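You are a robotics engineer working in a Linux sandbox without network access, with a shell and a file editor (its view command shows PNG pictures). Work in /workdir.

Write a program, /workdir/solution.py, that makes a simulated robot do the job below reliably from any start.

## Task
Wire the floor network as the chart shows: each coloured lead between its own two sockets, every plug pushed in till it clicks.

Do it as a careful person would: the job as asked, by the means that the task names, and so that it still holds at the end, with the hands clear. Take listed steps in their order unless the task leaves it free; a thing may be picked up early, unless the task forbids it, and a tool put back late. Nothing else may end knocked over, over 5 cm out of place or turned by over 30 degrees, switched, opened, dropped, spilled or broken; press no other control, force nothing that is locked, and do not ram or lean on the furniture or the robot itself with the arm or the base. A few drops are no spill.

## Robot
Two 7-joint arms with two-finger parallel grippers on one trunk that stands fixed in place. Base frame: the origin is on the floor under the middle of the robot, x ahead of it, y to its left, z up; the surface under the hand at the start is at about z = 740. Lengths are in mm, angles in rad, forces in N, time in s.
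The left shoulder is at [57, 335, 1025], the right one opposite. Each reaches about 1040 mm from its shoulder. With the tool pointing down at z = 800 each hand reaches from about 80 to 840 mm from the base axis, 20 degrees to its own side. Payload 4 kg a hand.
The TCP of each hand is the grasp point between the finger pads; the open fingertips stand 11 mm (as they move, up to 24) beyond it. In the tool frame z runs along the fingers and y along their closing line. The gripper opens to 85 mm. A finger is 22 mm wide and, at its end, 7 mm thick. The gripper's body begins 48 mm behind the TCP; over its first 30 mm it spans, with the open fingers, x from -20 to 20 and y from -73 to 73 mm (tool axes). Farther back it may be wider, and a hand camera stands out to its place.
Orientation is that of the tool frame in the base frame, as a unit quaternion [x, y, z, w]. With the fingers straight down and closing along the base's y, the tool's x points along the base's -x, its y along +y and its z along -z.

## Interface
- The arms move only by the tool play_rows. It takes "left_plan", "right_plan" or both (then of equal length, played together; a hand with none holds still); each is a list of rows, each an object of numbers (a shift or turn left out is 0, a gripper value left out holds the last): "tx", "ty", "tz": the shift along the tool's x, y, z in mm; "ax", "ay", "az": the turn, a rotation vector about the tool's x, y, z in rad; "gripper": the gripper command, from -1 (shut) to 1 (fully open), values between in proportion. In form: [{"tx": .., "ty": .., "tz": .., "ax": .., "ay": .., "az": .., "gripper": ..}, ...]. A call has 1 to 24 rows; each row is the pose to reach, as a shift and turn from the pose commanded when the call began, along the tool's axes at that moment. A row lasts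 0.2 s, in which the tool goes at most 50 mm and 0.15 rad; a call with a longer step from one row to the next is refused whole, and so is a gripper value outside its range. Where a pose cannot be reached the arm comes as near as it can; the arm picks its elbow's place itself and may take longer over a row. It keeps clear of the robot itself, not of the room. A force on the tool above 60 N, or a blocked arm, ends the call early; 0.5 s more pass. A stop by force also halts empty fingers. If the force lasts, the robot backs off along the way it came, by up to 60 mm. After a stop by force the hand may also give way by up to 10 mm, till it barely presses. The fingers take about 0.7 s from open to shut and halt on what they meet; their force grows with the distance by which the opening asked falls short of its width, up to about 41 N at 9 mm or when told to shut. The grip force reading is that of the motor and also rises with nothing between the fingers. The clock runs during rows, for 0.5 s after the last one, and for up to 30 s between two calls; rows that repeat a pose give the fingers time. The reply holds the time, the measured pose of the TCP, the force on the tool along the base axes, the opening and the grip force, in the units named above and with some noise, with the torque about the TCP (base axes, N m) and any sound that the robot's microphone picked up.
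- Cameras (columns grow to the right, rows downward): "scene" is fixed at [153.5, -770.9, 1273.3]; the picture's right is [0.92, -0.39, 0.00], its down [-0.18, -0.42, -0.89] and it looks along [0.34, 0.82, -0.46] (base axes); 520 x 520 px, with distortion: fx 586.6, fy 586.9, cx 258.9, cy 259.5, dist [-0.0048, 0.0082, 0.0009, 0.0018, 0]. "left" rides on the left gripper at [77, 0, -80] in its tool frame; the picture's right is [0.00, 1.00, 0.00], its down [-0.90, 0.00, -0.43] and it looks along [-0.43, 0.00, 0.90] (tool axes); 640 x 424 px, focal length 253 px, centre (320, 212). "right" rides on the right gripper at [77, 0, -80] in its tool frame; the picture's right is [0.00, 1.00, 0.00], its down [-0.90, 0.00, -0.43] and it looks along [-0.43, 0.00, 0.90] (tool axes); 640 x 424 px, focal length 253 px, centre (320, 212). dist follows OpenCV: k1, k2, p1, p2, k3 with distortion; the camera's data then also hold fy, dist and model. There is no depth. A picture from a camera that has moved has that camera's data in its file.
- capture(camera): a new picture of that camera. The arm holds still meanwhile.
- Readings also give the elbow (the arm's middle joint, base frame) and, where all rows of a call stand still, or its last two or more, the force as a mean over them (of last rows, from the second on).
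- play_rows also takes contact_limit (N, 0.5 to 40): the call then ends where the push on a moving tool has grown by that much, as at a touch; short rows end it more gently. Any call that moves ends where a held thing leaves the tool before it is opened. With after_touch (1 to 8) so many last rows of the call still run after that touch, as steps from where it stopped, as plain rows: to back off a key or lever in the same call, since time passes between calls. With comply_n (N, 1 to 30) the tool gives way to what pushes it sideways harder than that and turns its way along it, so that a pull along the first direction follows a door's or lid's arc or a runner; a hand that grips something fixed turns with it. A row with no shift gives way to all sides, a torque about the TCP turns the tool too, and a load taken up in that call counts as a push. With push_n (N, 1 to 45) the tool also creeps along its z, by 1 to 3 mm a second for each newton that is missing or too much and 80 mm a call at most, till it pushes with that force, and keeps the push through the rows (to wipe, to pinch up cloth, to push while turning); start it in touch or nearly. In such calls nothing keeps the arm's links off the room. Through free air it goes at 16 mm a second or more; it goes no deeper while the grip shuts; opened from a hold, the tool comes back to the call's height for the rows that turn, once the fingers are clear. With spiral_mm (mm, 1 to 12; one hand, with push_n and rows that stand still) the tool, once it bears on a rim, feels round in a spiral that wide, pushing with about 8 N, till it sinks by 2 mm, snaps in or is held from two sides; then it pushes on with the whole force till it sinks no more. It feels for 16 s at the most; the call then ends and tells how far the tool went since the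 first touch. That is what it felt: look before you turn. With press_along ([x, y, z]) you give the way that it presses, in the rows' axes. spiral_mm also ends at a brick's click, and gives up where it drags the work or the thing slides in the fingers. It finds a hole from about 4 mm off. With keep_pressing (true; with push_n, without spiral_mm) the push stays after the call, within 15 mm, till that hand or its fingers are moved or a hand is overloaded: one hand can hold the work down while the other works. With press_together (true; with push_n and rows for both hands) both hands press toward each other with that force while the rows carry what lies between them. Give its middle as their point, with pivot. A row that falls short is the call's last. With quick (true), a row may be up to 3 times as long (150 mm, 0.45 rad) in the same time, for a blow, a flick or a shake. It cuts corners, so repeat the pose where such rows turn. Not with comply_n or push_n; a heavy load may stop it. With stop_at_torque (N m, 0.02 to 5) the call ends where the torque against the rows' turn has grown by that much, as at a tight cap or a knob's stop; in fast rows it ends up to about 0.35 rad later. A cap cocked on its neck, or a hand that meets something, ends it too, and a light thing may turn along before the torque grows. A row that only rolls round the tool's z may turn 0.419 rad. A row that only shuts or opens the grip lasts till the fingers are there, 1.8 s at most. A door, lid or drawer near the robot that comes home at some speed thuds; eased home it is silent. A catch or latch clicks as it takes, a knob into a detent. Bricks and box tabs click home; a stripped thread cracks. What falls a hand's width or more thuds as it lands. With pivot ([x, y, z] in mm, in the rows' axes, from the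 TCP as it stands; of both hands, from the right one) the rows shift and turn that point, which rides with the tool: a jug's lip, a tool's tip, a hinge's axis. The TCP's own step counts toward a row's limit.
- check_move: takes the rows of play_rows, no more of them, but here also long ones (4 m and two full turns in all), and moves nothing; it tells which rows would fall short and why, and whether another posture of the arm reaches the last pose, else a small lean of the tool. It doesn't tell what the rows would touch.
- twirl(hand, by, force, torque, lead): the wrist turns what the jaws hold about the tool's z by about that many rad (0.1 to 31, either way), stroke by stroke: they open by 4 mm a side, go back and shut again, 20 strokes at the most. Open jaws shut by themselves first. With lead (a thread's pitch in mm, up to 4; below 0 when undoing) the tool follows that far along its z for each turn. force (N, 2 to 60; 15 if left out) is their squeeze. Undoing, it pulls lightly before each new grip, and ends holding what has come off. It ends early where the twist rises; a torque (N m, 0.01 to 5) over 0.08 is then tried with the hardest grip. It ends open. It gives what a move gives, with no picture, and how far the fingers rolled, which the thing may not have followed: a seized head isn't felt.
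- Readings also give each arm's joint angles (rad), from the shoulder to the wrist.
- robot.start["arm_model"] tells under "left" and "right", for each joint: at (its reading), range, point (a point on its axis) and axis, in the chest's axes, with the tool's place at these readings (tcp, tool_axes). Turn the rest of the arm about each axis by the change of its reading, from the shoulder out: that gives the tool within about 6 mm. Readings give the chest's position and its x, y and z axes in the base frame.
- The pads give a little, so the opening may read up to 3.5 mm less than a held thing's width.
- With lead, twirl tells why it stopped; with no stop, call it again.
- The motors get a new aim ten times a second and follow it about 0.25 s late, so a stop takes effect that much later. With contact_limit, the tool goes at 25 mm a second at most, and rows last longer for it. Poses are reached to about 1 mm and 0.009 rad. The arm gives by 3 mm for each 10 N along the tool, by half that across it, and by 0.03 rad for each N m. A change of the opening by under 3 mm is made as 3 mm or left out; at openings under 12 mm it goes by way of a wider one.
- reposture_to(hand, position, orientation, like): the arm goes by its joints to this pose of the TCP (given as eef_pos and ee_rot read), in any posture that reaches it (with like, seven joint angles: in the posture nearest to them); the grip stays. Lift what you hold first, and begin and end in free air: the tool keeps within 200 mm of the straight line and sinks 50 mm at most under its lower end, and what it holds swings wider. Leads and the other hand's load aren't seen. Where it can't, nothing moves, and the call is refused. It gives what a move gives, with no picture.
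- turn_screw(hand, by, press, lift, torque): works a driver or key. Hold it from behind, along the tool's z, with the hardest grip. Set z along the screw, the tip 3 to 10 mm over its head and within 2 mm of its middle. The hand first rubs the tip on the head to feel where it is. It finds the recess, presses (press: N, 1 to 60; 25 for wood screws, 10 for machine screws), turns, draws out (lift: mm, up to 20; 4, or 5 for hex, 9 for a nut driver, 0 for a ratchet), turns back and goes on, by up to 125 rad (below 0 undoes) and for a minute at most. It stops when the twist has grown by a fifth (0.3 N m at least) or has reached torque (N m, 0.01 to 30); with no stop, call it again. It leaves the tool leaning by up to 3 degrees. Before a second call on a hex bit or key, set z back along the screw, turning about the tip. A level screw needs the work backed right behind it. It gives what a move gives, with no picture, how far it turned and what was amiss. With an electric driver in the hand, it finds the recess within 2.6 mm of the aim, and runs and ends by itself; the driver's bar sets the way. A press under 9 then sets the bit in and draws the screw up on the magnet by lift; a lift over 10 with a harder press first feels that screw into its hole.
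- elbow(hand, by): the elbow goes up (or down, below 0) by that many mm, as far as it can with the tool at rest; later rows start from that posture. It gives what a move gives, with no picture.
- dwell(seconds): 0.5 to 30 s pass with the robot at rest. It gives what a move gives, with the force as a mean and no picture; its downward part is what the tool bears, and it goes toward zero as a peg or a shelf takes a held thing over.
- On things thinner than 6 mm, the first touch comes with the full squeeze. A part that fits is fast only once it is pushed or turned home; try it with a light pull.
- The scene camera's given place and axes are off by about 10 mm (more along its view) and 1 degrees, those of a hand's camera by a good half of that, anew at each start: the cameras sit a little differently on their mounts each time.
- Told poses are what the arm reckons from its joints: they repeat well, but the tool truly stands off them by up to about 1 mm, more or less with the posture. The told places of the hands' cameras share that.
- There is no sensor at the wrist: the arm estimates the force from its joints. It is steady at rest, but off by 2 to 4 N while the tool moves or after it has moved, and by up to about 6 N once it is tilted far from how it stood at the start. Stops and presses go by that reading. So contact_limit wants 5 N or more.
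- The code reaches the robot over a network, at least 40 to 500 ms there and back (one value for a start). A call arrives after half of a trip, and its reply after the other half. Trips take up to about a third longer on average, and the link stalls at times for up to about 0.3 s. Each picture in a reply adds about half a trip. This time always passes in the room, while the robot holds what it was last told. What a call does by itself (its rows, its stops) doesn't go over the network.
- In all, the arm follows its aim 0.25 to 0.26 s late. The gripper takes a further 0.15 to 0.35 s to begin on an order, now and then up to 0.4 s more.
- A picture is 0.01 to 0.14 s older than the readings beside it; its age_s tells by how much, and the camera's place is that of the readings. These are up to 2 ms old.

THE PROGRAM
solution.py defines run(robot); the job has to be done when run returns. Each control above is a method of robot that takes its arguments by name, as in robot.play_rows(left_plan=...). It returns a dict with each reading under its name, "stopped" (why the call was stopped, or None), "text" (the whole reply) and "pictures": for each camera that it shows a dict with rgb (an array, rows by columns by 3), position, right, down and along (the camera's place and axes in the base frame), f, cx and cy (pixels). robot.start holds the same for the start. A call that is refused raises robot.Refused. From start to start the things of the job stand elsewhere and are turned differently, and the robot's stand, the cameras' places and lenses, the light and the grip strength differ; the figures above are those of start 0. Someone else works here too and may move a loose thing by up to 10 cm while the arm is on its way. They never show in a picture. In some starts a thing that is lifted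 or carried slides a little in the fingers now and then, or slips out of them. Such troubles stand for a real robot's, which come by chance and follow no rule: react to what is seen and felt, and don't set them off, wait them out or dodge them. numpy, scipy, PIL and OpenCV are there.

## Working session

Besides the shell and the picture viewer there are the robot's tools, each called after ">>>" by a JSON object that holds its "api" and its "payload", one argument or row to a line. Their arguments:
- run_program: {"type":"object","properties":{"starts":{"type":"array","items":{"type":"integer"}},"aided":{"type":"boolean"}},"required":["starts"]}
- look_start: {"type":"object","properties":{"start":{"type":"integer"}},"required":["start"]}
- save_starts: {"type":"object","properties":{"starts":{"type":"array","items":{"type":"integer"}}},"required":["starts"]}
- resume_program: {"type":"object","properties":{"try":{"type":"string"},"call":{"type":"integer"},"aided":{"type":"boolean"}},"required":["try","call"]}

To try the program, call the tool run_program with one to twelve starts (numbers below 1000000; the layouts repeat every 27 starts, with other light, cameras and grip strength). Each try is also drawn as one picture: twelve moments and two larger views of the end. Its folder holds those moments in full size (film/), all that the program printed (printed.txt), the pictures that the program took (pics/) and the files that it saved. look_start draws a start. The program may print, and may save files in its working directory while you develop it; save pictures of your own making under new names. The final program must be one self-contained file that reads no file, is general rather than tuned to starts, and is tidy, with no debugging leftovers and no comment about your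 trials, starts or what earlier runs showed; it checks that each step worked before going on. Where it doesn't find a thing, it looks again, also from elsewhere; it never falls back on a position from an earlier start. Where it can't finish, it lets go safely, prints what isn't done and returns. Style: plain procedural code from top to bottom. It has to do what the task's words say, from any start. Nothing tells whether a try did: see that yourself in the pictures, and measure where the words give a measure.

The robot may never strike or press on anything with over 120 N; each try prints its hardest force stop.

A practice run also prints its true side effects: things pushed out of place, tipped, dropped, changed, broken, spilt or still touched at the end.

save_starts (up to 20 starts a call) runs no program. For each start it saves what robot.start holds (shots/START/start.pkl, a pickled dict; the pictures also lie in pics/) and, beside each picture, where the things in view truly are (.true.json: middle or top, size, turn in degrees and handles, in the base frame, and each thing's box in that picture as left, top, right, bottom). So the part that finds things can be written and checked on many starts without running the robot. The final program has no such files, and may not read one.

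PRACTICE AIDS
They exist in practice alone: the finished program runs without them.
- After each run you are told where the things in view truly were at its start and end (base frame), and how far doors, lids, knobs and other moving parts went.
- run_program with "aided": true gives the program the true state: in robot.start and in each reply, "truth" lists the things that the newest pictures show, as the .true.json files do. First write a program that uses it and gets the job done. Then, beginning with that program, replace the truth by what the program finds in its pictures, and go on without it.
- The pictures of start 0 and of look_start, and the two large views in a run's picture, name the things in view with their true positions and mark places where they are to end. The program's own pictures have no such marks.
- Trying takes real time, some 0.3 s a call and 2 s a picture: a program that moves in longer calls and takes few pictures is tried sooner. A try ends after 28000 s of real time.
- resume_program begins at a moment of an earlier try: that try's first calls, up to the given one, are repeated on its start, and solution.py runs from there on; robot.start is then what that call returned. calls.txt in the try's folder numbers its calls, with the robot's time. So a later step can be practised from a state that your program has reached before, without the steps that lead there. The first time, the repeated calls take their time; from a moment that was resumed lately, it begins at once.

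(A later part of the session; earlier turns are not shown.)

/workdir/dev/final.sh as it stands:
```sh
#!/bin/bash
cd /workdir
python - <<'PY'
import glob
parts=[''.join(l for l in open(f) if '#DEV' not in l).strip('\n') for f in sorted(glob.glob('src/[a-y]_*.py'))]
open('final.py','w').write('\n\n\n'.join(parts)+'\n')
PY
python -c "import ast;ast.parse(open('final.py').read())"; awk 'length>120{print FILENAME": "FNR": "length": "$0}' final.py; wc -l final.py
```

```bash
cd /workdir; sed -n 72,410p final.py
```

```text
    return (points - board[:3]) @ axes + SOCKET_HEIGHT * UP


# ---------------------------------------------------------------- cameras

def make_view(picture, mount, opening=0.0):
    """A picture with its camera's pose, corrected by the mount's shift and turn, and the fingers' opening."""
    u, _, vt = np.linalg.svd(np.c_[picture['right'], picture['down'], picture['along']])
    axes = u @ vt
    return dict(rgb=picture['rgb'], f=picture['f'], c=np.array([picture['cx'], picture['cy']]) - 0.5, opening=opening,
                p=np.asarray(picture['position'], float) + axes @ mount[:3],
                R=axes @ Rot.from_rotvec(mount[3:]).as_matrix())


def project(view, points):
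    q = (points - view['p']) @ view['R']
    return q[..., :2] / np.maximum(q[..., 2:], 1.0) * view['f'] + view['c']


def on_plane(view, pixels, z):
    rays = np.concatenate([(pixels - view['c']) / view['f'], np.ones(pixels.shape[:-1] + (1,))], -1) @ view['R'].T
    return view['p'] + rays * ((z - view['p'][2]) / rays[..., 2:])


def free_pixels(view):
    """255 where the camera's own black gripper is not in the way."""
    if 'free' not in view:
        light = cv2.GaussianBlur(view['rgb'].max(-1), (0, 0), 1.0)
        dark = cv2.morphologyEx((light < 0.45 * np.median(light)).astype(np.uint8), cv2.MORPH_OPEN, np.ones((3, 3)))
        labels = cv2.connectedComponents(dark)[1]
        rows, columns = np.indices(dark.shape)
        widest = np.interp(rows, (235, 288, 312, 424), (50, 62, 138, 320)) + 1.4 * view['opening']
        own = np.isin(labels, np.setdiff1d(labels[-3:], [0])) & (rows >= 235) & (np.abs(columns - 320) < widest)
        view['free'] = np.where(cv2.dilate(own.astype(np.uint8), np.ones((13, 13))) > 0, 0, 255).astype(np.uint8)
    return view['free']


def resample(view, origin, row_step, column_step, shape, image=None):
    """A flat map whose [i, j] shows the point origin + i row_step + j column_step, and where that was seen."""
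    lens = np.array([[view['f'], 0, view['c'][0]], [0, view['f'], view['c'][1]], [0, 0, 1]])
    warp = lens @ view['R'].T @ np.c_[column_step, row_step, np.asarray(origin) - view['p']]
    flags = cv2.INTER_LINEAR | cv2.WARP_INVERSE_MAP
    flat = cv2.warpPerspective(view['rgb'] if image is None else image, warp, shape[::-1], flags=flags)
    seen = cv2.warpPerspective(free_pixels(view), warp, shape[::-1], flags=flags) == 255
    ahead = np.add.outer(warp[2, 1] * np.arange(shape[0]), warp[2, 0] * np.arange(shape[1])) + warp[2, 2] > 0
    return flat, seen & ahead


def best_match(score, least):
    """How far the peak of a square score map lies from its middle, or None if it is weak or on the rim."""
    i, j = np.unravel_index(score.argmax(), score.shape)
    reach = len(score) // 2
    if score[i, j] < least or max(abs(i - reach), abs(j - reach)) == reach:
        return None
    before, after = score[[i - 1, i], [j, j - 1]], score[[i + 1, i], [j, j + 1]]
    return [i - reach, j - reach] + 0.5 * (before - after) / (before + after - 2 * score[i, j] - 1e-9)


def table_grain(view, origin, half):
    """The fine pattern of the table top at 1 mm a pixel, and where a patch of it is free of other things."""
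    flat, seen = resample(view, origin, [1, 0, 0], [0, 1, 0], (620, 700))
    logs = np.log(flat.astype(np.float32) + 8)
    grey = logs.mean(-1)
    tint = cv2.GaussianBlur(logs - grey[..., None], (0, 0), 1.5)
    plain = np.abs(tint - np.median(tint[seen], 0)).max(-1) < 0.15
    grain = cv2.GaussianBlur(grey, (0, 0), 0.8) - cv2.GaussianBlur(grey, (0, 0), 5)
    good = (seen & plain & (np.abs(grain) < 0.4)).astype(np.uint8)
    return grain, cv2.erode(good, np.ones((2 * half + 1, 2 * half + 1))) > 0


def calibrate(pictures, middle):
    """The camera's mount and the table's height with which the table's pattern agrees between the pictures.

    Also gives the misfit that remains, in mm.
    """
    guess, half = np.r_[np.zeros(6), 740.0], 12
    for search in (24, 5, 3):
        views = [make_view(picture, guess[:6]) for picture in pictures]
        origin = np.array([middle[0] - 310, middle[1] - 350, guess[6]])
        maps = [table_grain(view, origin, half) for view in views]
        pairs, wide = [], half + search
        for i, j in itertools.combinations(range(len(views)), 2):
            found = []
            for a, b in np.argwhere((maps[i][1] & maps[j][1])[40:-40:18, 40:-40:18]) * 18 + 40:
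                patch = maps[i][0][a - half:a + half + 1, b - half:b + half + 1]
                region = maps[j][0][a - wide:a + wide + 1, b - wide:b + wide + 1]
                shift = best_match(cv2.matchTemplate(region, patch, cv2.TM_CCOEFF_NORMED), 0.65)
                if shift is not None:
                    found.append([[a, b, 0], [a + shift[0], b + shift[1], 0]])
            if found:
                found = np.array(found) + origin
                pairs.append((i, j, project(views[i], found[:, 0]), project(views[j], found[:, 1])))
        if len(pairs) < len(views):
            return guess[:6], guess[6], np.inf

        def misfit(x):
            trial = [make_view(picture, x[:6]) for picture in pictures]
            return np.concatenate([(on_plane(trial[i], a, x[6]) - on_plane(trial[j], b, x[6]))[:, :2].ravel()
                                   for i, j, a, b in pairs])

        fit = least_squares(misfit, guess, loss='cauchy', f_scale=2.0 if search > 10 else 0.5, x_scale='jac')
        guess = fit.x
    return guess[:6], guess[6], np.median(np.abs(fit.fun))


# ---------------------------------------------------------------- the socket row

def rough_board(views, top):
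    """The place and heading at which a comb of dark socket mouths fits the pictures best."""
    cell, size = 2.0, 800
    origin = np.array([600 - size * cell / 2, -size * cell / 2, top + SOCKET_HEIGHT])
    total, count = np.zeros((2, size, size), np.float32)
    for view in views:
        light = np.log(cv2.GaussianBlur(view['rgb'].max(-1).astype(np.float32), (0, 0), 0.7) + 8)
        pits = np.minimum(cv2.morphologyEx(light, cv2.MORPH_BLACKHAT, np.ones((1, 25))), 0.8)
        flat, seen = resample(view, origin, [cell, 0, 0], [0, cell, 0], (size, size), pits)
        total += flat * seen
        count += seen
    dark = total / (count + 0.5)
    gap = np.abs(np.add.outer(np.arange(-294, 300, cell), list(SOCKETS.values())))
    comb = np.tile((2.0 * (gap < 8) - (gap < 16)).sum(1), (4, 1)).astype(np.float32)
    best, board = -np.inf, None
    for degrees in np.arange(-35, 35, 0.5):
        turn = cv2.getRotationMatrix2D((size / 2, size / 2), degrees, 1)
        turned = cv2.warpAffine(dark, turn, (size, size), flags=cv2.INTER_LINEAR | cv2.WARP_INVERSE_MAP)
        _, score, _, (j, i) = cv2.minMaxLoc(cv2.matchTemplate(turned, comb, cv2.TM_CCORR))
        if score > best:
            column, row = turn @ [j + 294 / cell, i + 1.5, 1]
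            best, board = score, np.r_[origin + [row * cell, column * cell, 0], np.radians(degrees)]
    return board


def socket_pixel(view, board, along, search):
    """Where the dark mouth of an empty socket shows in the view, or None."""
    cell, centre, right = 0.5, socket_place(board, along), heading(board[3] - np.pi / 2)
    ray = centre - view['p']
    if ray @ heading(board[3]) < 0.4 * np.linalg.norm(ray):
        return None
    i, j = np.mgrid[-14:15, -20:21] * cell
    mouth = cv2.GaussianBlur(((np.abs(i) < 4.8) & (np.abs(j) < 6.6)).astype(np.float32), (0, 0), 1.5)
    reach = int(search / cell)
    corner = centre + cell * ((14 + reach) * UP - (20 + reach) * right)
    patch, seen = resample(view, corner, -cell * UP, cell * right, (29 + 2 * reach, 41 + 2 * reach))
    if not seen.all():
        return None
    shift = best_match(cv2.matchTemplate(-patch.max(-1).astype(np.float32), mouth, cv2.TM_CCOEFF_NORMED), 0.7)
    return None if shift is None else project(view, centre + cell * (shift[1] * right - shift[0] * UP))


def fine_board(views, board, sway):
    """The board fitted to the single socket mouths, and how many were seen. It may differ by about sway."""
    start = board
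    for search in (6.0, 3.0):
        sights = [(view, along, socket_pixel(view, board, along, search))
                  for view in views for along in SOCKETS.values()]
        sights = [sight for sight in sights if sight[2] is not None]

        def misfit(trial):
            errors = [project(view, socket_place(trial, along)) - pixel for view, along, pixel in sights]
            return np.concatenate(errors + [0.5 * (trial - start) / sway * [1, 1, 1, 300]])

        board = least_squares(misfit, board, loss='soft_l1', f_scale=0.5, x_scale=[1, 1, 1, 0.003]).x
    return board, len(sights)


# ---------------------------------------------------------------- colours

# Each lead's tint against the table top, as log(red / green) and log(blue / green).
TINTS = {'red': (1.0, 0.08), 'green': (-0.51, -0.36), 'blue': (-0.29, 0.68), 'yellow': (0.26, -0.98)}


def corners(low, high):
    return np.array(list(itertools.product(*zip(low, high))), float)


def backdrop(view, board):
    """Where the picture shows the table top, where the plank, and where anything but the gripper and the chart."""
    rows, columns = view['rgb'].shape[:2]
    pixels = np.stack(np.meshgrid(np.arange(columns), np.arange(rows)), -1)
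    eye = on_board(board, view['p'])
    rays = np.dstack([(pixels - view['c']) / view['f'], np.ones((rows, columns))]) @ view['R'].T
    rays = (on_board(board, view['p'] + rays) - eye).astype(np.float32) + 1e-9

    def distance_to(low, high):
        a, b = (low - eye).astype(np.float32) / rays, (high - eye).astype(np.float32) / rays
        enter, leave = np.minimum(a, b).max(-1), np.maximum(a, b).min(-1)
        return np.where((enter <= leave) & (leave > 0), enter, np.inf)

    table, boxes, plank, behind = (distance_to(*block) for block in (TABLE, BOXES, PLANK, BEHIND))
    free = free_pixels(view) > 0
    return (free & (table < np.minimum(boxes, plank)), free & (plank < np.minimum(table, boxes)),
            free & (np.min([table, boxes, plank], 0) <= behind))


def colour_map(tint, colour, least):
    """From 0 to 1, how surely each tint is this colour, given the least share of its full strength that counts."""
    pure = np.float32(TINTS[colour])
    share = tint @ pure / (pure @ pure)
    agrees = share * np.linalg.norm(pure) / (np.linalg.norm(tint, axis=-1) + 1e-6)
    return np.clip((share - least) / 0.45, 0, 1) * np.clip((agrees - 0.72 - 0.4 * least) / 0.08, 0, 1)


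def add_colours(view, board):
    """Give the view a map from 0 to 1 for each lead's colour, where it is valid, and where other leads hide it.

    Pale noses count as white.
    """
    table, plank, open_view = backdrop(view, board)
    rgb = view['rgb']
    usual = np.median(rgb[table] if table.sum() > 500 else rgb.reshape(-1, 3), 0).astype(np.float32)
    logs = np.log(cv2.GaussianBlur(rgb.astype(np.float32), (0, 0), 0.6) + 6)
    against = logs - np.log(usual + 6)
    tint = view['tint'] = against[..., [0, 2]] - against[..., 1:2]
    strength = np.linalg.norm(tint, axis=-1)
    least = np.where(table, 0.2, 0.4).astype(np.float32)
    for colour in TINTS:
        view[colour] = colour_map(tint, colour, least)
    bare = (table & (strength < 0.3)).astype(np.float32)[..., None]
    nearby = cv2.blur(rgb * bare + 1e-3 * usual, (31, 31)) / (cv2.blur(bare, (31, 31))[..., None] + 1e-3)
    ground = cv2.medianBlur(np.where(bare > 0, rgb, nearby).astype(np.uint8), 61).astype(np.float32)
    level, ground = logs @ np.float32([1, -1, 1]), np.log(ground + 6) @ np.float32([1, -1, 1])
    pale = (level - ground) / np.clip(2 * (np.log(261) - ground), 0.45, 1)  # glare leaves less room for contrast
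    view['white'] = np.clip((pale - 0.15) / 0.25, 0, 1) * np.clip((0.45 - strength) / 0.1, 0, 1)
    view['valid'] = {**{colour: open_view for colour in TINTS}, 'white': table | plank}
    labels, boxes = cv2.connectedComponentsWithStats(((view['white'] > 0.7) & (table | plank)).astype(np.uint8))[1:3]
    leads = {colour: view[colour] for colour in TINTS}
    leads['white'] = (boxes[:, 2:4].max(1) > 60)[labels] & (labels > 0)  # too long to be a nose
    view['hidden'] = {colour: sum(leads[other] for other in leads if other != colour) for colour in leads}
    return view


# ---------------------------------------------------------------- plugs

def ring(x, radius):
    turn = np.arange(8) * np.pi / 4
    return np.c_[np.full(8, x), radius * np.cos(turn), radius * np.sin(turn)]


BOOT = np.vstack([corners(-half, half) for half in np.array([12.2, 6.2, 5.7]) + 0.8 * np.eye(3)])
BOOT_TOP = corners((-12.3, -6.4, 6.0), (12.6, 6.4, 6.1))
NOSE = corners((13, -5.8, -4), (NOSE_TIP, 5.8, 4))
NOSE_TOP = corners((13, -5.4, 3.9), (22, 5.4, 4))
CONE = np.vstack([ring(-13, 4.6), ring(-23, 3.3)])
CABLE = np.vstack([ring(-23, 3.3), ring(-45, 9)])
SURROUND = np.vstack([corners((-17, -11, -9), (NOSE_TIP + 4, 11, 9)), ring(-26, 7)])


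def seated_plug(board, name):
    return dict(at=board_place(board, SOCKETS[name], 16, SOCKET_HEIGHT), yaw=board[3], tilt=0.0, roll=0.0)


def lying_flat(board, plug):
    return {**plug, 'at': np.r_[plug['at'][:2], table_height(board) + AXIS_HEIGHT], 'tilt': 0.0, 'roll': 0.0}


def plug_axes(plug):
    return Rot.from_euler('ZYX', [plug['yaw'], -plug['tilt'], plug['roll']]).as_matrix()


def silhouette(view, points, pixels, blur):
    """How far each pixel is covered by the convex body with these corners, from 0 to 1."""
    shown = project(view, points)
    hull = shown[cv2.convexHull(shown.astype(np.float32), returnPoints=False)[:, 0]]
    edges = np.roll(hull, -1, 0) - hull
    inward = edges[:, ::-1] * [-1, 1] / (np.linalg.norm(edges, axis=1, keepdims=True) + 1e-9)
    depth = (pixels @ inward.T - (hull * inward).sum(1)).min(1)
    return 0.5 + 0.5 * np.tanh(depth / blur)


def plug_pixels(view, plug, margin):
    """The pixels round a plug that no other lead, box or finger hides."""
    mask = np.zeros(view['white'].shape, np.uint8)
    shown = project(view, plug['at'] + margin * SURROUND @ plug_axes(plug).T)
    cv2.fillConvexPoly(mask, cv2.convexHull(np.clip(shown, -2000, 2000).round().astype(np.int32)), 1)
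    hidden = cv2.dilate((view['hidden'][plug['colour']] > 0.3).astype(np.uint8), np.ones((3, 3))) > 0
    return np.argwhere((mask > 0) & view['valid'][plug['colour']] & ~hidden)[:, ::-1]


def fit_plug(views, board, plug, firmness=1.0):
    """Move the plug's model until its outline fits the colour maps of all views. Adds how well it fits.

    The firmness says how much the plug is held level and at its given height.
    """
    def posed(x):
        return {**plug, 'at': x[:3], 'yaw': x[3], 'tilt': x[4], 'roll': x[5]}

    def compare(x, shots, blur):
        """For each pixel: how much colour it must show, how much it may show, and how much it does."""
        axes, bounds = plug_axes(posed(x)), []
        for view, pixels, own, pale in shots:
            def cover(*parts):
                return np.max([silhouette(view, x[:3] + part @ axes.T, pixels, blur) for part in parts], 0)

            if plug['colour'] == 'white':
                bounds.append((cover(BOOT_TOP, NOSE_TOP), cover(BOOT, NOSE, CONE, CABLE), own))
            else:
                body = cover(BOOT, CONE)
                bounds.append((body, np.maximum(body, cover(CABLE)), own))
                bounds.append(0.4 * np.array([cover(NOSE_TOP) * (1 - body), cover(NOSE), pale]))
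        return np.concatenate(bounds, axis=1)

    def misfit(x, shots, blur):
        must, may, seen = compare(x, shots, blur)
        unlevel = np.array([(x[2] - height) / 4, x[4] / 0.12, x[5] / 0.2])
        return np.r_[np.clip(seen, must, may) - seen, firmness * unlevel]

    x, height = np.r_[plug['at'], plug['yaw'], plug['tilt'], plug['roll']], plug['at'][2]
    low, high = x + np.multiply.outer([-1, 1], [15, 15, 12, 0.6, 0.8, 0.8])
    low[2] = min(table_height(board) + AXIS_HEIGHT - 2, height - 1)
    for blur, margin in ((3.0, 1.35), (1.0, 1.0)):
        shots = []
        for view in views:
            pixels = plug_pixels(view, posed(x), margin)
            maps = [cv2.GaussianBlur(view[name], (0, 0), 0.7 * blur) for name in (plug['colour'], 'white')]
            shots.append((view, pixels, *(image[pixels[:, 1], pixels[:, 0]] for image in maps)))
        x = least_squares(misfit, x, args=(shots, blur), bounds=(low, high), x_scale=[1, 1, 1, 0.05, 0.05, 0.1],
                          max_nfev=15, ftol=1e-3).x
    must, may, seen = compare(x, shots, 1.0)
    return {**posed(x), 'fit': 1 - (np.abs(np.clip(seen, must, may) - seen).sum() + 5) / (must.sum() + 5)}


def settle_plug(views, board, plug):
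    """The plug fitted to the views, and as lying flat on the table if they allow that."""
    free = fit_plug(views, board, plug)
    if free['at'][2] > table_height(board) + AXIS_HEIGHT + 6:
        return free
    flat = fit_plug(views, board, lying_flat(board, free), 100.0)
    return flat if flat['fit'] > free['fit'] - 0.06 else free


def gold_shown(views, plug):
    """How much more golden the end of the nose's upper face is than its root."""
    axes = plug_axes(plug)
    strip = np.array([[(x, y, 4.0) for y in (-2.5, 0, 2.5)] for x in (18, 19, 23, 24, 25, 26)])
    total, weight = 0.0, 0.05
    for view in views:
        sight = view['p'] - plug['at']
        facing = max(0.0, axes[:, 2] @ sight / np.linalg.norm(sight) - 0.15)
        columns, rows = np.moveaxis(project(view, plug['at'] + strip @ axes.T), -1, 0)
```

```bash
cd /workdir; cat src/c_zchart.py
```

```text
# ---------------------------------------------------------------- the chart

# OpenCV's font serves for letters, but its digits differ too much from printed ones.
DIGITS = [row.split() for row in """
    ...##...  ..####..  ..####..  ....###.  .######.  ..####..
    .####...  .######.  .######.  ....###.  .######.  .######.
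    ##.##...  ##....##  ##....##  ...####.  .##.....  .##...##
    ...##...  ......##  ......##  ..##.##.  .##.....  ##......
    ...##...  ......##  .....###  ..#..##.  ##......  ##......
    ...##...  .....###  ...####.  .##..##.  #######.  #######.
    ...##...  ....###.  ...####.  .#...##.  ###..###  ###..###
    ...##...  ...###..  .....###  ##...##.  ......##  ##....##
    ...##...  ..###...  ......##  ########  ......##  ##....##
    ...##...  .##.....  ##....##  ########  ##....##  ###...##
    ########  ########  ########  .....##.  ########  .######.
    ########  ########  ..####..  .....##.  ..####..  ..####..""".strip().splitlines()]


def label_ends(sheet, colour):
    """The left and right end of a lead's coloured label on the chart, in pixels; or None."""
    logs = np.log(cv2.GaussianBlur(sheet.astype(np.float32), (0, 0), 0.6) + 6)
    against = logs - np.median(logs[80:260, 220:420], (0, 1))
    shown = colour_map(against[..., [0, 2]] - against[..., 1:2], colour, 0.3) > 0.5
    whole = cv2.morphologyEx(cv2.medianBlur(shown.astype(np.uint8), 5), cv2.MORPH_CLOSE, np.ones((1, 81)))
    for outline in cv2.findContours(whole, cv2.RETR_EXTERNAL, cv2.CHAIN_APPROX_SIMPLE)[0]:
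        box = cv2.minAreaRect(outline)
        width, length = sorted(box[1])
        if 100 < length < 170 and 15 < width < 36 and cv2.contourArea(cv2.convexHull(outline)) > 0.8 * width * length:
            return np.array(sorted(cv2.boxPoints(box).tolist())).reshape(2, 2, 2).mean(1)
    return None


def cut_out(ink):
    """The lettering alone, stretched to a fixed size with a blank rim, and where it began and ended."""
    x, y, width, height = cv2.boundingRect((ink > 0.5 * ink.max()).astype(np.uint8))
    line = cv2.resize(ink[y:y + max(height, 1), x:x + max(width, 1)], (200, 36), interpolation=cv2.INTER_AREA)
    return cv2.GaussianBlur(np.pad(line, ((4, 4), (20, 20))), (0, 0), 1.2), x, x + width


def glyph(letter):
    if letter in '123456':
        dots = np.float32([[dot == '#' for dot in row[int(letter) - 1]] for row in DIGITS])
        return np.pad(cv2.resize(dots, (50, 74)), ((0, 0), (5, 5)))
    canvas = np.zeros((74, cv2.getTextSize(letter, cv2.FONT_HERSHEY_SIMPLEX, 3, 1)[0][0]), np.float32)
    return cv2.putText(canvas, letter, (0, 68), cv2.FONT_HERSHEY_SIMPLEX, 3, 1, 10)


def likeness(ink, name):
    """How well a line of lettering matches a name, letter by letter. The last letter tells most."""
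    glyphs = [glyph(letter) for letter in name]
    (drawn, first, last), line = cut_out(np.hstack(glyphs)), cut_out(ink)[0]
    edges = 20 + 200 * (np.cumsum([0] + [shape.shape[1] for shape in glyphs]) - first) // (last - first)
    scores = [cv2.matchTemplate(line[:, a - 8:b + 8], drawn[2:-2, a:b], cv2.TM_CCOEFF_NORMED).max()
              for letter, a, b in zip(name, edges, edges[1:]) if letter != ' ']
    return (np.mean(scores) + scores[-1]) / 2


def read_row(sheet, warp, row):
    """The two sockets named on either side of a row's label, and how well the worse one matched."""
    names, scores = [], []
    for left, right in ((-192, -70), (70, 173)):
        cell = warp @ [[0.5, 0, left], [0, 0.5, 32 * row - 14], [0, 0, 1]]
        size = (2 * (right - left), 56)
        grey = cv2.warpPerspective(sheet, cell, size, flags=cv2.INTER_CUBIC | cv2.WARP_INVERSE_MAP).mean(-1)
        ink = np.float32(1 - (grey + 1) / cv2.morphologyEx(grey + 1, cv2.MORPH_CLOSE, np.ones((25, 25))))
        score, name = max((likeness(ink, name), name) for name in SOCKETS)
        MARGINS.append((name, *[(round(float(s), 2), n) for s, n in sorted((likeness(ink, name), name) for name in SOCKETS)[-2:]], ink))  #DEV
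        names.append(name)
        scores.append(score)
    return min(scores), sorted(names, key=SOCKETS.get)


def read_chart(view, board):
    """Each lead's two sockets, the left one first, from a view of the chart that leans behind the boxes; or None."""
    down, right = -0.48 * heading(board[3]) - 0.88 * UP, heading(board[3] - np.pi / 2)
    sheet = resample(view, board_place(board, -490, -305, 290), down, right, (340, 640))[0]
    ends = [label_ends(sheet, colour) for colour in TINTS]
    if any(end is None for end in ends):
        return None
    heights = np.mean(ends, 1)[:, 1]
    rows = np.round((heights - heights.min()) / max(np.median(np.diff(np.sort(heights))), 20)).astype(int)
    spare = set(range(rows.max() - 4, 5)) - set(rows)
    warp = cv2.findHomography(np.float32([(x, 32 * row) for row in rows for x in (-64, 64)]), np.vstack(ends))[0]
    if warp is None or not spare:
        return None
    lines = {colour: read_row(sheet, warp, row) for colour, row in zip(TINTS, rows)}
    lines['white'] = max(read_row(sheet, warp, row) for row in spare)
    named = {name for score, names in lines.values() for name in names if score > 0.55}
    return {colour: names for colour, (_, names) in lines.items()} if len(named) == 2 * len(lines) else None
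MARGINS = []  #DEV
```

```bash
cd /workdir; dev/final.sh; cp final.py solution.py; cp -r src src_037; grep -n -i -E "DEV|note\(|keep\(|log\(job|pickle|open\(|truth|'tag'" solution.py; python -m pyflakes solution.py 2>&1 | head; python -c "import solution"; grep -n '#' solution.py | grep -v -e '# -----' -e '^[0-9]*:    [.#]* ' | cut -c1-150; md5sum solution.py
```

```text
1525 final.py
python3.13: No module named pyflakes
18:# The sockets lie in one row; this is each one's place along it, growing to the right.
24:# Blocks by their lowest and highest corners: along the row, before it, above the table.
30:# A plug is placed by the middle of its coloured boot.
239:# Each lead's tint against the table top, as log(red / green) and log(blue / green).
293:    pale = (level - ground) / np.clip(2 * (np.log(261) - ground), 0.45, 1)  # glare leaves less room for contrast
298:    leads['white'] = (boxes[:, 2:4].max(1) > 60)[labels] & (labels > 0)  # too long to be a nose
561:# OpenCV's font serves for letters, but its digits differ too much from printed ones.
1103:    if clicked(job):  # a seated plug tells better than the cameras where the row lies
1122:# Poses of the left hand, mirrored for the right one: x, y, z, yaw, pitch, roll.
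1125:# Places from which to read the chart: along the row, before it, height.
1304:    if job['now'][helper + '_width'] > 9.8:  # the nose is 8 mm high and 11.6 mm wide
75d213544bc486502f0f480f781355a3  solution.py
```

>>> {"api": "run_program", "payload": {
  "starts": [300,301,302,303,304,305,306,307,308,309,310,311]
}}

```text
start 300: the program ran to its end; ended at 664 s after 446 calls; force stops 0; side effects: none; picture: runs/038_start300/film.png
truly, at the start (base frame, mm): red lead middle [412.0, 95.0, 743.0]; red plug middle [483.0, 352.0, 747.0], turned -13.0 degrees; red plug middle [343.0, -164.0, 747.0], turned 165.0 degrees; green lead middle [402.0, -10.0, 743.0]; green plug middle [445.0, 255.0, 747.0], turned -6.0 degrees; green plug middle [357.0, -274.0, 747.0], turned 170.0 degrees; yellow lead middle [416.0, -117.0, 743.0]; yellow plug middle [499.0, 134.0, 747.0], turned -29.0 degrees; yellow plug middle [379.0, -381.0, 747.0], turned 175.0 degrees; blue lead middle [523.0, 86.0, 743.0]; blue plug middle [603.0, 341.0, 747.0], turned -17.0 degrees; blue plug middle [447.0, -171.0, 747.0], turned 163.0 degrees; white lead middle [522.0, -115.0, 743.0]; white plug middle [563.0, 150.0, 747.0], turned -10.0 degrees; white plug middle [483.0, -379.0, 747.0], turned 171.0 degrees; separator leaflet middle [767.0, -288.0, 873.0], turned 82.0 degrees
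truly, at the end (base frame, mm): red lead middle [481.0, 146.0, 761.0]; red plug middle [624.0, 265.0, 782.0], turned -98.0 degrees; red plug middle [586.0, -9.0, 782.0], turned -99.0 degrees; green lead middle [473.0, 160.0, 761.0]; green plug middle [620.0, 233.0, 782.0], turned -98.0 degrees; green plug middle [595.0, 54.0, 782.0], turned -98.0 degrees; yellow lead middle [431.0, -132.0, 760.0]; yellow plug middle [573.0, -105.0, 782.0], turned -98.0 degrees; yellow plug middle [558.0, -212.0, 782.0], turned -98.0 degrees; blue lead middle [471.0, 82.0, 758.0]; blue plug middle [611.0, 170.0, 782.0], turned -98.0 degrees; blue plug middle [581.0, -41.0, 782.0], turned -98.0 degrees; white lead middle [463.0, 72.0, 759.0]; white plug middle [607.0, 138.0, 782.0], turned -98.0 degrees; white plug middle [590.0, 22.0, 782.0], turned -97.0 degrees; wiring chart middle [846.0, 141.0, 862.0], turned -94.0 degrees
All plugs have clicked home.

start 301: the program ran to its end; ended at 909 s after 475 calls; force stops 0; side effects: none; picture: runs/038_start301/film.png
truly, at the start (base frame, mm): red lead middle [461.0, 251.0, 743.0]; red plug middle [481.0, 518.0, 747.0], turned -4.0 degrees; red plug middle [444.0, -16.0, 747.0], turned 179.0 degrees; green lead middle [556.0, -139.0, 743.0]; green plug middle [485.0, 118.0, 747.0], turned 9.0 degrees; green plug middle [651.0, -389.0, 747.0], turned -159.0 degrees; yellow lead middle [586.0, -59.0, 743.0]; yellow plug middle [556.0, 206.0, 747.0], turned 3.0 degrees; yellow plug middle [600.0, -323.0, 747.0], turned 170.0 degrees; blue lead middle [581.0, 138.0, 744.0]; blue plug middle [573.0, 405.0, 747.0], turned 0.0 degrees; blue plug middle [578.0, -129.0, 747.0], turned 174.0 degrees; white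 lead middle [678.0, -66.0, 743.0]; white plug middle [616.0, 194.0, 747.0], turned 13.0 degrees; white plug middle [740.0, -326.0, 747.0], turned -166.0 degrees
truly, at the end (base frame, mm): red lead middle [527.0, 149.0, 763.0]; red plug middle [631.0, 300.0, 782.0], turned -82.0 degrees; red plug middle [672.0, 26.0, 782.0], turned -82.0 degrees; green lead middle [532.0, 129.0, 758.0]; green plug middle [636.0, 268.0, 782.0], turned -81.0 degrees; green plug middle [662.0, 89.0, 782.0], turned -81.0 degrees; yellow lead middle [557.0, -134.0, 759.0]; yellow plug middle [686.0, -69.0, 782.0], turned -82.0 degrees; yellow plug middle [702.0, -177.0, 782.0], turned -82.0 degrees; blue lead middle [531.0, 89.0, 758.0]; blue plug middle [645.0, 205.0, 782.0], turned -82.0 degrees; blue plug middle [676.0, -6.0, 782.0], turned -82.0 degrees; white lead middle [525.0, 83.0, 760.0]; white plug middle [650.0, 173.0, 782.0], turned -83.0 degrees; white plug middle [667.0, 57.0, 782.0], turned -81.0 degrees; wiring chart middle [853.0, 234.0, 862.0], turned -82.0 degrees
All plugs have clicked home.

start 302: the program ran to its end; ended at 650 s after 403 calls; force stops 0; side effects: none; picture: runs/038_start302/film.png
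truly, at the start (base frame, mm): red lead middle [313.0, 116.0, 743.0]; red plug middle [283.0, 382.0, 747.0], turned 6.0 degrees; red plug middle [342.0, -150.0, 747.0], turned -174.0 degrees; green lead middle [373.0, -128.0, 743.0]; green plug middle [363.0, 139.0, 747.0], turned 2.0 degrees; green plug middle [383.0, -395.0, 747.0], turned -178.0 degrees; yellow lead middle [438.0, -50.0, 745.0]; yellow plug middle [378.0, 210.0, 747.0], turned 13.0 degrees; yellow plug middle [496.0, -310.0, 747.0], turned -165.0 degrees; blue lead middle [405.0, 84.0, 744.0]; blue plug middle [327.0, 340.0, 747.0], turned 16.0 degrees; blue plug middle [479.0, -173.0, 747.0], turned -164.0 degrees; white lead middle [547.0, 171.0, 743.0]; white plug middle [524.0, 437.0, 747.0], turned 5.0 degrees; white plug middle [570.0, -96.0, 747.0], turned -175.0 degrees; separator leaflet middle [814.0, -182.0, 873.0], turned 97.0 degrees
truly, at the end (base frame, mm): red lead middle [429.0, 166.0, 760.0]; red plug middle [537.0, 317.0, 782.0], turned -83.0 degrees; red plug middle [569.0, 42.0, 782.0], turned -84.0 degrees; green lead middle [417.0, 177.0, 760.0]; green plug middle [540.0, 286.0, 782.0], turned -84.0 degrees; green plug middle [561.0, 106.0, 782.0], turned -83.0 degrees; yellow lead middle [450.0, -131.0, 760.0]; yellow plug middle [579.0, -53.0, 782.0], turned -83.0 degrees; yellow plug middle [592.0, -162.0, 782.0], turned -83.0 degrees; blue lead middle [460.0, 53.0, 765.0]; blue plug middle [548.0, 221.0, 782.0], turned -81.0 degrees; blue plug middle [572.0, 10.0, 782.0], turned -82.0 degrees; white lead middle [434.0, 82.0, 757.0]; white plug middle [552.0, 190.0, 782.0], turned -83.0 degrees; white plug middle [565.0, 74.0, 782.0], turned -83.0 degrees; wiring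 chart middle [771.0, 242.0, 862.0], turned -87.0 degrees
All plugs have clicked home.

start 303: the program ran to its end; ended at 648 s after 423 calls; force stops 0; side effects: none; picture: runs/038_start303/film.png
truly, at the start (base frame, mm): red lead middle [408.0, 133.0, 743.0]; red plug middle [465.0, 394.0, 747.0], turned -12.0 degrees; red plug middle [361.0, -130.0, 747.0], turned 170.0 degrees; green lead middle [437.0, 41.0, 744.0]; green plug middle [415.0, 306.0, 747.0], turned 6.0 degrees; green plug middle [422.0, -224.0, 747.0], turned 168.0 degrees; yellow lead middle [419.0, 66.0, 744.0]; yellow plug middle [473.0, 327.0, 747.0], turned -10.0 degrees; yellow plug middle [375.0, -197.0, 747.0], turned 176.0 degrees; blue lead middle [579.0, 149.0, 743.0]; blue plug middle [585.0, 416.0, 747.0], turned -1.0 degrees; blue plug middle [574.0, -118.0, 747.0], turned 179.0 degrees; white lead middle [540.0, 5.0, 743.0]; white plug middle [535.0, 273.0, 747.0], turned 1.0 degrees; white plug middle [545.0, -262.0, 747.0], turned -179.0 degrees; wiring chart middle [836.0, 250.0, 862.0], turned -88.0 degrees
truly, at the end (base frame, mm): red lead middle [492.0, 174.0, 763.0]; red plug middle [622.0, 305.0, 782.0], turned -92.0 degrees; red plug middle [612.0, 28.0, 782.0], turned -92.0 degrees; green lead middle [490.0, 159.0, 760.0]; green plug middle [620.0, 273.0, 782.0], turned -92.0 degrees; green plug middle [614.0, 92.0, 782.0], turned -92.0 degrees; yellow lead middle [470.0, -109.0, 760.0]; yellow plug middle [609.0, -68.0, 782.0], turned -92.0 degrees; yellow plug middle [605.0, -177.0, 782.0], turned -92.0 degrees; blue lead middle [482.0, 106.0, 758.0]; blue plug middle [618.0, 209.0, 782.0], turned -92.0 degrees; blue plug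 middle [611.0, -4.0, 782.0], turned -92.0 degrees; white lead middle [482.0, 94.0, 761.0]; white plug middle [617.0, 177.0, 782.0], turned -92.0 degrees; white plug middle [613.0, 60.0, 782.0], turned -92.0 degrees; wiring chart middle [836.0, 250.0, 862.0], turned -88.0 degrees
All plugs have clicked home.

start 304: the program ran to its end; ended at 685 s after 420 calls; force stops 0; side effects: none; picture: runs/038_start304/film.png
truly, at the start (base frame, mm): red lead middle [373.0, 337.0, 743.0]; red plug middle [361.0, 604.0, 747.0], turned 2.0 degrees; red plug middle [386.0, 70.0, 747.0], turned -178.0 degrees; green lead middle [412.0, 227.0, 744.0]; green plug middle [324.0, 473.0, 747.0], turned 34.0 degrees; green plug middle [442.0, -37.0, 747.0], turned -175.0 degrees; yellow lead middle [555.0, -16.0, 743.0]; yellow plug middle [552.0, 250.0, 747.0], turned 9.0 degrees; yellow plug middle [562.0, -282.0, 747.0], turned -174.0 degrees; blue lead middle [519.0, 286.0, 744.0]; blue plug middle [513.0, 554.0, 747.0], turned 2.0 degrees; blue plug middle [505.0, 20.0, 747.0], turned 169.0 degrees; white lead middle [541.0, 76.0, 744.0]; white plug middle [483.0, 336.0, 747.0], turned 12.0 degrees; white plug middle [597.0, -184.0, 747.0], turned -169.0 degrees; wiring chart middle [777.0, 443.0, 862.0], turned -70.0 degrees
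truly, at the end (base frame, mm): red lead middle [447.0, 299.0, 763.0]; red plug middle [540.0, 457.0, 782.0], turned -78.0 degrees; red plug middle [599.0, 187.0, 782.0], turned -79.0 degrees; green lead middle [435.0, 308.0, 759.0]; green plug middle [546.0, 426.0, 782.0], turned -78.0 degrees; green plug middle [585.0, 249.0, 782.0], turned -79.0 degrees; yellow lead middle [495.0, 18.0, 760.0]; yellow plug middle [619.0, 92.0, 782.0], turned -78.0 degrees; yellow plug middle [642.0, -14.0, 782.0], turned -78.0 degrees; blue lead middle [454.0, 231.0, 759.0]; blue plug middle [561.0, 363.0, 782.0], turned -78.0 degrees; blue plug middle [605.0, 155.0, 782.0], turned -78.0 degrees; white lead middle [451.0, 226.0, 759.0]; white plug middle [567.0, 332.0, 782.0], turned -77.0 degrees; white plug middle [592.0, 218.0, 782.0], turned -78.0 degrees; wiring chart middle [777.0, 443.0, 862.0], turned -70.0 degrees
All plugs have clicked home.

start 305: the program ran to its end; ended at 780 s after 421 calls; force stops 0; side effects: none; picture: runs/038_start305/film.png
truly, at the start (base frame, mm): red lead middle [351.0, 182.0, 743.0]; red plug middle [341.0, 450.0, 747.0], turned 2.0 degrees; red plug middle [362.0, -85.0, 747.0], turned -178.0 degrees; green lead middle [395.0, 66.0, 743.0]; green plug middle [384.0, 333.0, 747.0], turned 3.0 degrees; green plug middle [407.0, -202.0, 747.0], turned -178.0 degrees; yellow lead middle [467.0, -26.0, 743.0]; yellow plug middle [421.0, 235.0, 747.0], turned 3.0 degrees; yellow plug middle [538.0, -284.0, 747.0], turned -164.0 degrees; blue lead middle [513.0, 209.0, 743.0]; blue plug middle [451.0, 469.0, 747.0], turned 13.0 degrees; blue plug middle [575.0, -51.0, 747.0], turned -167.0 degrees; white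 lead middle [491.0, 97.0, 743.0]; white plug middle [493.0, 365.0, 747.0], turned -5.0 degrees; white plug middle [515.0, -169.0, 747.0], turned -170.0 degrees; wiring chart middle [765.0, 325.0, 862.0], turned -85.0 degrees
truly, at the end (base frame, mm): red lead middle [432.0, 239.0, 763.0]; red plug middle [534.0, 390.0, 782.0], turned -81.0 degrees; red plug middle [578.0, 117.0, 782.0], turned -81.0 degrees; green lead middle [423.0, 239.0, 759.0]; green plug middle [539.0, 359.0, 782.0], turned -81.0 degrees; green plug middle [568.0, 180.0, 782.0], turned -80.0 degrees; yellow lead middle [465.0, -45.0, 760.0]; yellow plug middle [593.0, 22.0, 782.0], turned -81.0 degrees; yellow plug middle [609.0, -86.0, 782.0], turned -81.0 degrees; blue lead middle [439.0, 161.0, 759.0]; blue plug middle [549.0, 295.0, 782.0], turned -81.0 degrees; blue plug middle [583.0, 85.0, 782.0], turned -80.0 degrees; white lead middle [433.0, 168.0, 759.0]; white plug middle [554.0, 264.0, 782.0], turned -81.0 degrees; white plug middle [573.0, 148.0, 782.0], turned -81.0 degrees; wiring chart middle [765.0, 325.0, 862.0], turned -85.0 degrees
All plugs have clicked home.

start 306: the program ran to its end; ended at 844 s after 445 calls; force stops 0; side effects: none; picture: runs/038_start306/film.png
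truly, at the start (base frame, mm): red lead middle [462.0, 269.0, 743.0]; red plug middle [440.0, 536.0, 747.0], turned 5.0 degrees; red plug middle [482.0, 3.0, 747.0], turned -175.0 degrees; green lead middle [451.0, 90.0, 743.0]; green plug middle [402.0, 352.0, 747.0], turned 11.0 degrees; green plug middle [500.0, -173.0, 747.0], turned -169.0 degrees; yellow lead middle [529.0, 31.0, 743.0]; yellow plug middle [486.0, 294.0, 747.0], turned 3.0 degrees; yellow plug middle [593.0, -229.0, 747.0], turned -166.0 degrees; blue lead middle [613.0, 311.0, 743.0]; blue plug middle [553.0, 571.0, 747.0], turned 13.0 degrees; blue plug middle [674.0, 50.0, 747.0], turned -167.0 degrees; white lead middle [614.0, 140.0, 743.0]; white plug middle [551.0, 399.0, 747.0], turned 19.0 degrees; white plug middle [648.0, -125.0, 747.0], turned -175.0 degrees
truly, at the end (base frame, mm): red lead middle [514.0, 302.0, 761.0]; red plug middle [605.0, 463.0, 782.0], turned -76.0 degrees; red plug middle [668.0, 193.0, 782.0], turned -77.0 degrees; green lead middle [502.0, 312.0, 761.0]; green plug middle [612.0, 432.0, 782.0], turned -77.0 degrees; green plug middle [653.0, 255.0, 782.0], turned -77.0 degrees; yellow lead middle [568.0, 22.0, 760.0]; yellow plug middle [690.0, 100.0, 782.0], turned -77.0 degrees; yellow plug middle [715.0, -6.0, 782.0], turned -77.0 degrees; blue lead middle [527.0, 226.0, 758.0]; blue plug middle [627.0, 369.0, 782.0], turned -77.0 degrees; blue plug middle [676.0, 162.0, 782.0], turned -77.0 degrees; white lead middle [520.0, 231.0, 759.0]; white plug middle [634.0, 338.0, 782.0], turned -76.0 degrees; white plug middle [661.0, 224.0, 782.0], turned -77.0 degrees; wiring chart middle [844.0, 434.0, 862.0], turned -80.0 degrees
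All plugs have clicked home.

start 307: the program ran to its end; ended at 673 s after 443 calls; force stops 0; side effects: none; picture: runs/038_start307/film.png
truly, at the start (base frame, mm): red lead middle [313.0, 272.0, 743.0]; red plug middle [271.0, 536.0, 747.0], turned 9.0 degrees; red plug middle [355.0, 8.0, 747.0], turned -171.0 degrees; green lead middle [465.0, 162.0, 744.0]; green plug middle [353.0, 405.0, 747.0], turned 24.0 degrees; green plug middle [587.0, -76.0, 747.0], turned -151.0 degrees; yellow lead middle [458.0, -67.0, 743.0]; yellow plug middle [423.0, 198.0, 747.0], turned 9.0 degrees; yellow plug middle [510.0, -328.0, 747.0], turned -162.0 degrees; blue lead middle [491.0, 213.0, 744.0]; blue plug middle [481.0, 480.0, 747.0], turned 1.0 degrees; blue plug middle [491.0, -54.0, 747.0], turned 177.0 degrees; white lead middle [541.0, 28.0, 743.0]; white plug middle [525.0, 294.0, 747.0], turned 5.0 degrees; white plug middle [536.0, -239.0, 747.0], turned -180.0 degrees; wiring chart middle [764.0, 363.0, 862.0], turned -78.0 degrees
truly, at the end (base frame, mm): red lead middle [437.0, 238.0, 763.0]; red plug middle [540.0, 391.0, 782.0], turned -81.0 degrees; red plug middle [581.0, 118.0, 782.0], turned -81.0 degrees; green lead middle [429.0, 236.0, 759.0]; green plug middle [545.0, 360.0, 782.0], turned -81.0 degrees; green plug middle [572.0, 181.0, 782.0], turned -81.0 degrees; yellow lead middle [467.0, -44.0, 760.0]; yellow plug middle [595.0, 22.0, 782.0], turned -82.0 degrees; yellow plug middle [612.0, -85.0, 782.0], turned -82.0 degrees; blue lead middle [439.0, 172.0, 762.0]; blue plug middle [554.0, 296.0, 782.0], turned -81.0 degrees; blue plug middle [586.0, 86.0, 782.0], turned -81.0 degrees; white lead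 middle [446.0, 151.0, 758.0]; white plug middle [559.0, 265.0, 782.0], turned -82.0 degrees; white plug middle [577.0, 149.0, 782.0], turned -81.0 degrees; wiring chart middle [764.0, 363.0, 862.0], turned -78.0 degrees
All plugs have clicked home.

start 308: the program ran to its end; ended at 608 s after 418 calls; force stops 0; side effects: none; picture: runs/038_start308/film.png
truly, at the start (base frame, mm): red lead middle [523.0, 262.0, 743.0]; red plug middle [484.0, 526.0, 747.0], turned 8.0 degrees; red plug middle [563.0, -3.0, 747.0], turned -171.0 degrees; green lead middle [455.0, 36.0, 743.0]; green plug middle [419.0, 301.0, 747.0], turned 8.0 degrees; green plug middle [491.0, -229.0, 747.0], turned -172.0 degrees; yellow lead middle [526.0, -49.0, 743.0]; yellow plug middle [473.0, 213.0, 747.0], turned 11.0 degrees; yellow plug middle [578.0, -311.0, 747.0], turned -169.0 degrees; blue lead middle [567.0, 165.0, 743.0]; blue plug middle [526.0, 429.0, 747.0], turned 5.0 degrees; blue plug middle [626.0, -96.0, 747.0], turned -163.0 degrees; white lead middle [608.0, 22.0, 743.0]; white plug middle [604.0, 290.0, 747.0], turned 1.0 degrees; white plug middle [611.0, -246.0, 747.0], turned -179.0 degrees
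truly, at the end (base frame, mm): red lead middle [527.0, 145.0, 756.0]; red plug middle [638.0, 304.0, 782.0], turned -87.0 degrees; red plug middle [652.0, 28.0, 782.0], turned -87.0 degrees; green lead middle [509.0, 175.0, 761.0]; green plug middle [639.0, 272.0, 782.0], turned -87.0 degrees; green plug middle [649.0, 92.0, 782.0], turned -87.0 degrees; yellow lead middle [522.0, -122.0, 759.0]; yellow plug middle [656.0, -68.0, 782.0], turned -87.0 degrees; yellow plug middle [662.0, -177.0, 782.0], turned -87.0 degrees; blue lead middle [516.0, 102.0, 758.0]; blue plug middle [643.0, 208.0, 782.0], turned -88.0 degrees; blue plug middle [653.0, -4.0, 782.0], turned -87.0 degrees; white lead middle [516.0, 96.0, 760.0]; white plug middle [644.0, 177.0, 782.0], turned -88.0 degrees; white plug middle [650.0, 60.0, 782.0], turned -87.0 degrees; wiring chart middle [869.0, 214.0, 862.0], turned -87.0 degrees
All plugs have clicked home.

start 309: the program ran to its end; ended at 682 s after 431 calls; force stops 0; side effects: none; picture: runs/038_start309/film.png
truly, at the start (base frame, mm): red lead middle [415.0, -113.0, 743.0]; red plug middle [450.0, 153.0, 747.0], turned -8.0 degrees; red plug middle [380.0, -378.0, 747.0], turned 172.0 degrees; green lead middle [429.0, -222.0, 743.0]; green plug middle [454.0, 42.0, 747.0], turned 4.0 degrees; green plug middle [370.0, -482.0, 747.0], turned 167.0 degrees; yellow lead middle [534.0, -360.0, 744.0]; yellow plug middle [525.0, -94.0, 747.0], turned -1.0 degrees; yellow plug middle [532.0, -626.0, 747.0], turned 178.0 degrees; blue lead middle [494.0, -149.0, 743.0]; blue plug middle [511.0, 118.0, 747.0], turned 2.0 degrees; blue plug middle [439.0, -410.0, 747.0], turned 161.0 degrees; white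 lead middle [546.0, -279.0, 743.0]; white plug middle [643.0, -30.0, 747.0], turned -21.0 degrees; white plug middle [448.0, -529.0, 747.0], turned 158.0 degrees; wiring chart middle [886.0, -62.0, 862.0], turned -100.0 degrees
truly, at the end (base frame, mm): red lead middle [543.0, -74.0, 760.0]; red plug middle [694.0, 39.0, 782.0], turned -101.0 degrees; red plug middle [638.0, -232.0, 782.0], turned -102.0 degrees; green lead middle [536.0, -58.0, 760.0]; green plug middle [688.0, 8.0, 782.0], turned -102.0 degrees; green plug middle [651.0, -169.0, 782.0], turned -102.0 degrees; yellow lead middle [475.0, -343.0, 760.0]; yellow plug middle [618.0, -326.0, 782.0], turned -102.0 degrees; yellow plug middle [596.0, -433.0, 782.0], turned -102.0 degrees; blue lead middle [523.0, -137.0, 758.0]; blue plug middle [674.0, -55.0, 782.0], turned -102.0 degrees; blue plug middle [631.0, -263.0, 782.0], turned -102.0 degrees; white lead middle [526.0, -157.0, 758.0]; white plug middle [668.0, -86.0, 782.0], turned -101.0 degrees; white plug middle [644.0, -201.0, 782.0], turned -101.0 degrees; wiring chart middle [886.0, -62.0, 862.0], turned -100.0 degrees
All plugs have clicked home.

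start 310: the program ran to its end; ended at 637 s after 407 calls; force stops 0; side effects: none; picture: runs/038_start310/film.png
truly, at the start (base frame, mm): red lead middle [459.0, 86.0, 743.0]; red plug middle [503.0, 349.0, 747.0], turned -7.0 degrees; red plug middle [384.0, -170.0, 747.0], turned 157.0 degrees; green lead middle [496.0, -30.0, 744.0]; green plug middle [563.0, 227.0, 747.0], turned -23.0 degrees; green plug middle [407.0, -275.0, 747.0], turned 142.0 degrees; yellow lead middle [429.0, -141.0, 743.0]; yellow plug middle [549.0, 96.0, 747.0], turned -19.0 degrees; yellow plug middle [306.0, -379.0, 747.0], turned 153.0 degrees; blue lead middle [638.0, 135.0, 744.0]; blue plug middle [750.0, 377.0, 747.0], turned -22.0 degrees; blue plug middle [487.0, -82.0, 752.0], turned 131.0 degrees; white lead middle [554.0, -83.0, 743.0]; white plug middle [616.0, 177.0, 747.0], turned -14.0 degrees; white plug middle [490.0, -343.0, 747.0], turned 166.0 degrees
truly, at the end (base frame, mm): red lead middle [551.0, 94.0, 763.0]; red plug middle [705.0, 197.0, 782.0], turned -103.0 degrees; red plug middle [639.0, -72.0, 782.0], turned -104.0 degrees; green lead middle [544.0, 101.0, 758.0]; green plug middle [697.0, 165.0, 782.0], turned -104.0 degrees; green plug middle [654.0, -10.0, 782.0], turned -104.0 degrees; yellow lead middle [472.0, -178.0, 760.0]; yellow plug middle [616.0, -165.0, 782.0], turned -104.0 degrees; yellow plug middle [589.0, -271.0, 782.0], turned -104.0 degrees; blue lead middle [526.0, 19.0, 761.0]; blue plug middle [681.0, 103.0, 782.0], turned -104.0 degrees; blue plug middle [631.0, -103.0, 782.0], turned -104.0 degrees; white lead middle [526.0, 30.0, 759.0]; white plug middle [674.0, 72.0, 782.0], turned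 -104.0 degrees; white plug middle [646.0, -41.0, 782.0], turned -104.0 degrees; wiring chart middle [899.0, 94.0, 862.0], turned -106.0 degrees
All plugs have clicked home.

start 311: the program ran to its end; ended at 828 s after 417 calls; force stops 0; side effects: none; picture: runs/038_start311/film.png
truly, at the start (base frame, mm): red lead middle [371.0, 18.0, 743.0]; red plug middle [394.0, 285.0, 747.0], turned -6.0 degrees; red plug middle [365.0, -249.0, 747.0], turned -176.0 degrees; green lead middle [364.0, -194.0, 743.0]; green plug middle [403.0, 71.0, 747.0], turned -8.0 degrees; green plug middle [326.0, -459.0, 747.0], turned 172.0 degrees; yellow lead middle [498.0, -360.0, 743.0]; yellow plug middle [555.0, -99.0, 747.0], turned -12.0 degrees; yellow plug middle [440.0, -621.0, 747.0], turned 168.0 degrees; blue lead middle [436.0, -114.0, 743.0]; blue plug middle [420.0, 153.0, 747.0], turned 3.0 degrees; blue plug middle [452.0, -381.0, 747.0], turned -177.0 degrees; white lead middle [546.0, -263.0, 743.0]; white plug middle [578.0, 3.0, 747.0], turned -7.0 degrees; white plug middle [515.0, -529.0, 747.0], turned 173.0 degrees
truly, at the end (base frame, mm): red lead middle [487.0, 6.0, 763.0]; red plug middle [630.0, 124.0, 782.0], turned -98.0 degrees; red plug middle [592.0, -149.0, 782.0], turned -98.0 degrees; green lead middle [480.0, 22.0, 760.0]; green plug middle [626.0, 93.0, 782.0], turned -98.0 degrees; green plug middle [601.0, -86.0, 782.0], turned -98.0 degrees; yellow lead middle [436.0, -271.0, 760.0]; yellow plug middle [578.0, -244.0, 782.0], turned -99.0 degrees; yellow plug middle [563.0, -353.0, 782.0], turned -98.0 degrees; blue lead middle [471.0, -61.0, 761.0]; blue plug middle [617.0, 29.0, 782.0], turned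 -98.0 degrees; blue plug middle [587.0, -181.0, 782.0], turned -98.0 degrees; white lead middle [468.0, -62.0, 757.0]; white plug middle [612.0, -2.0, 782.0], turned -97.0 degrees; white plug middle [596.0, -118.0, 782.0], turned -97.0 degrees; wiring chart middle [847.0, 25.0, 862.0], turned -99.0 degrees
All plugs have clicked home.
```

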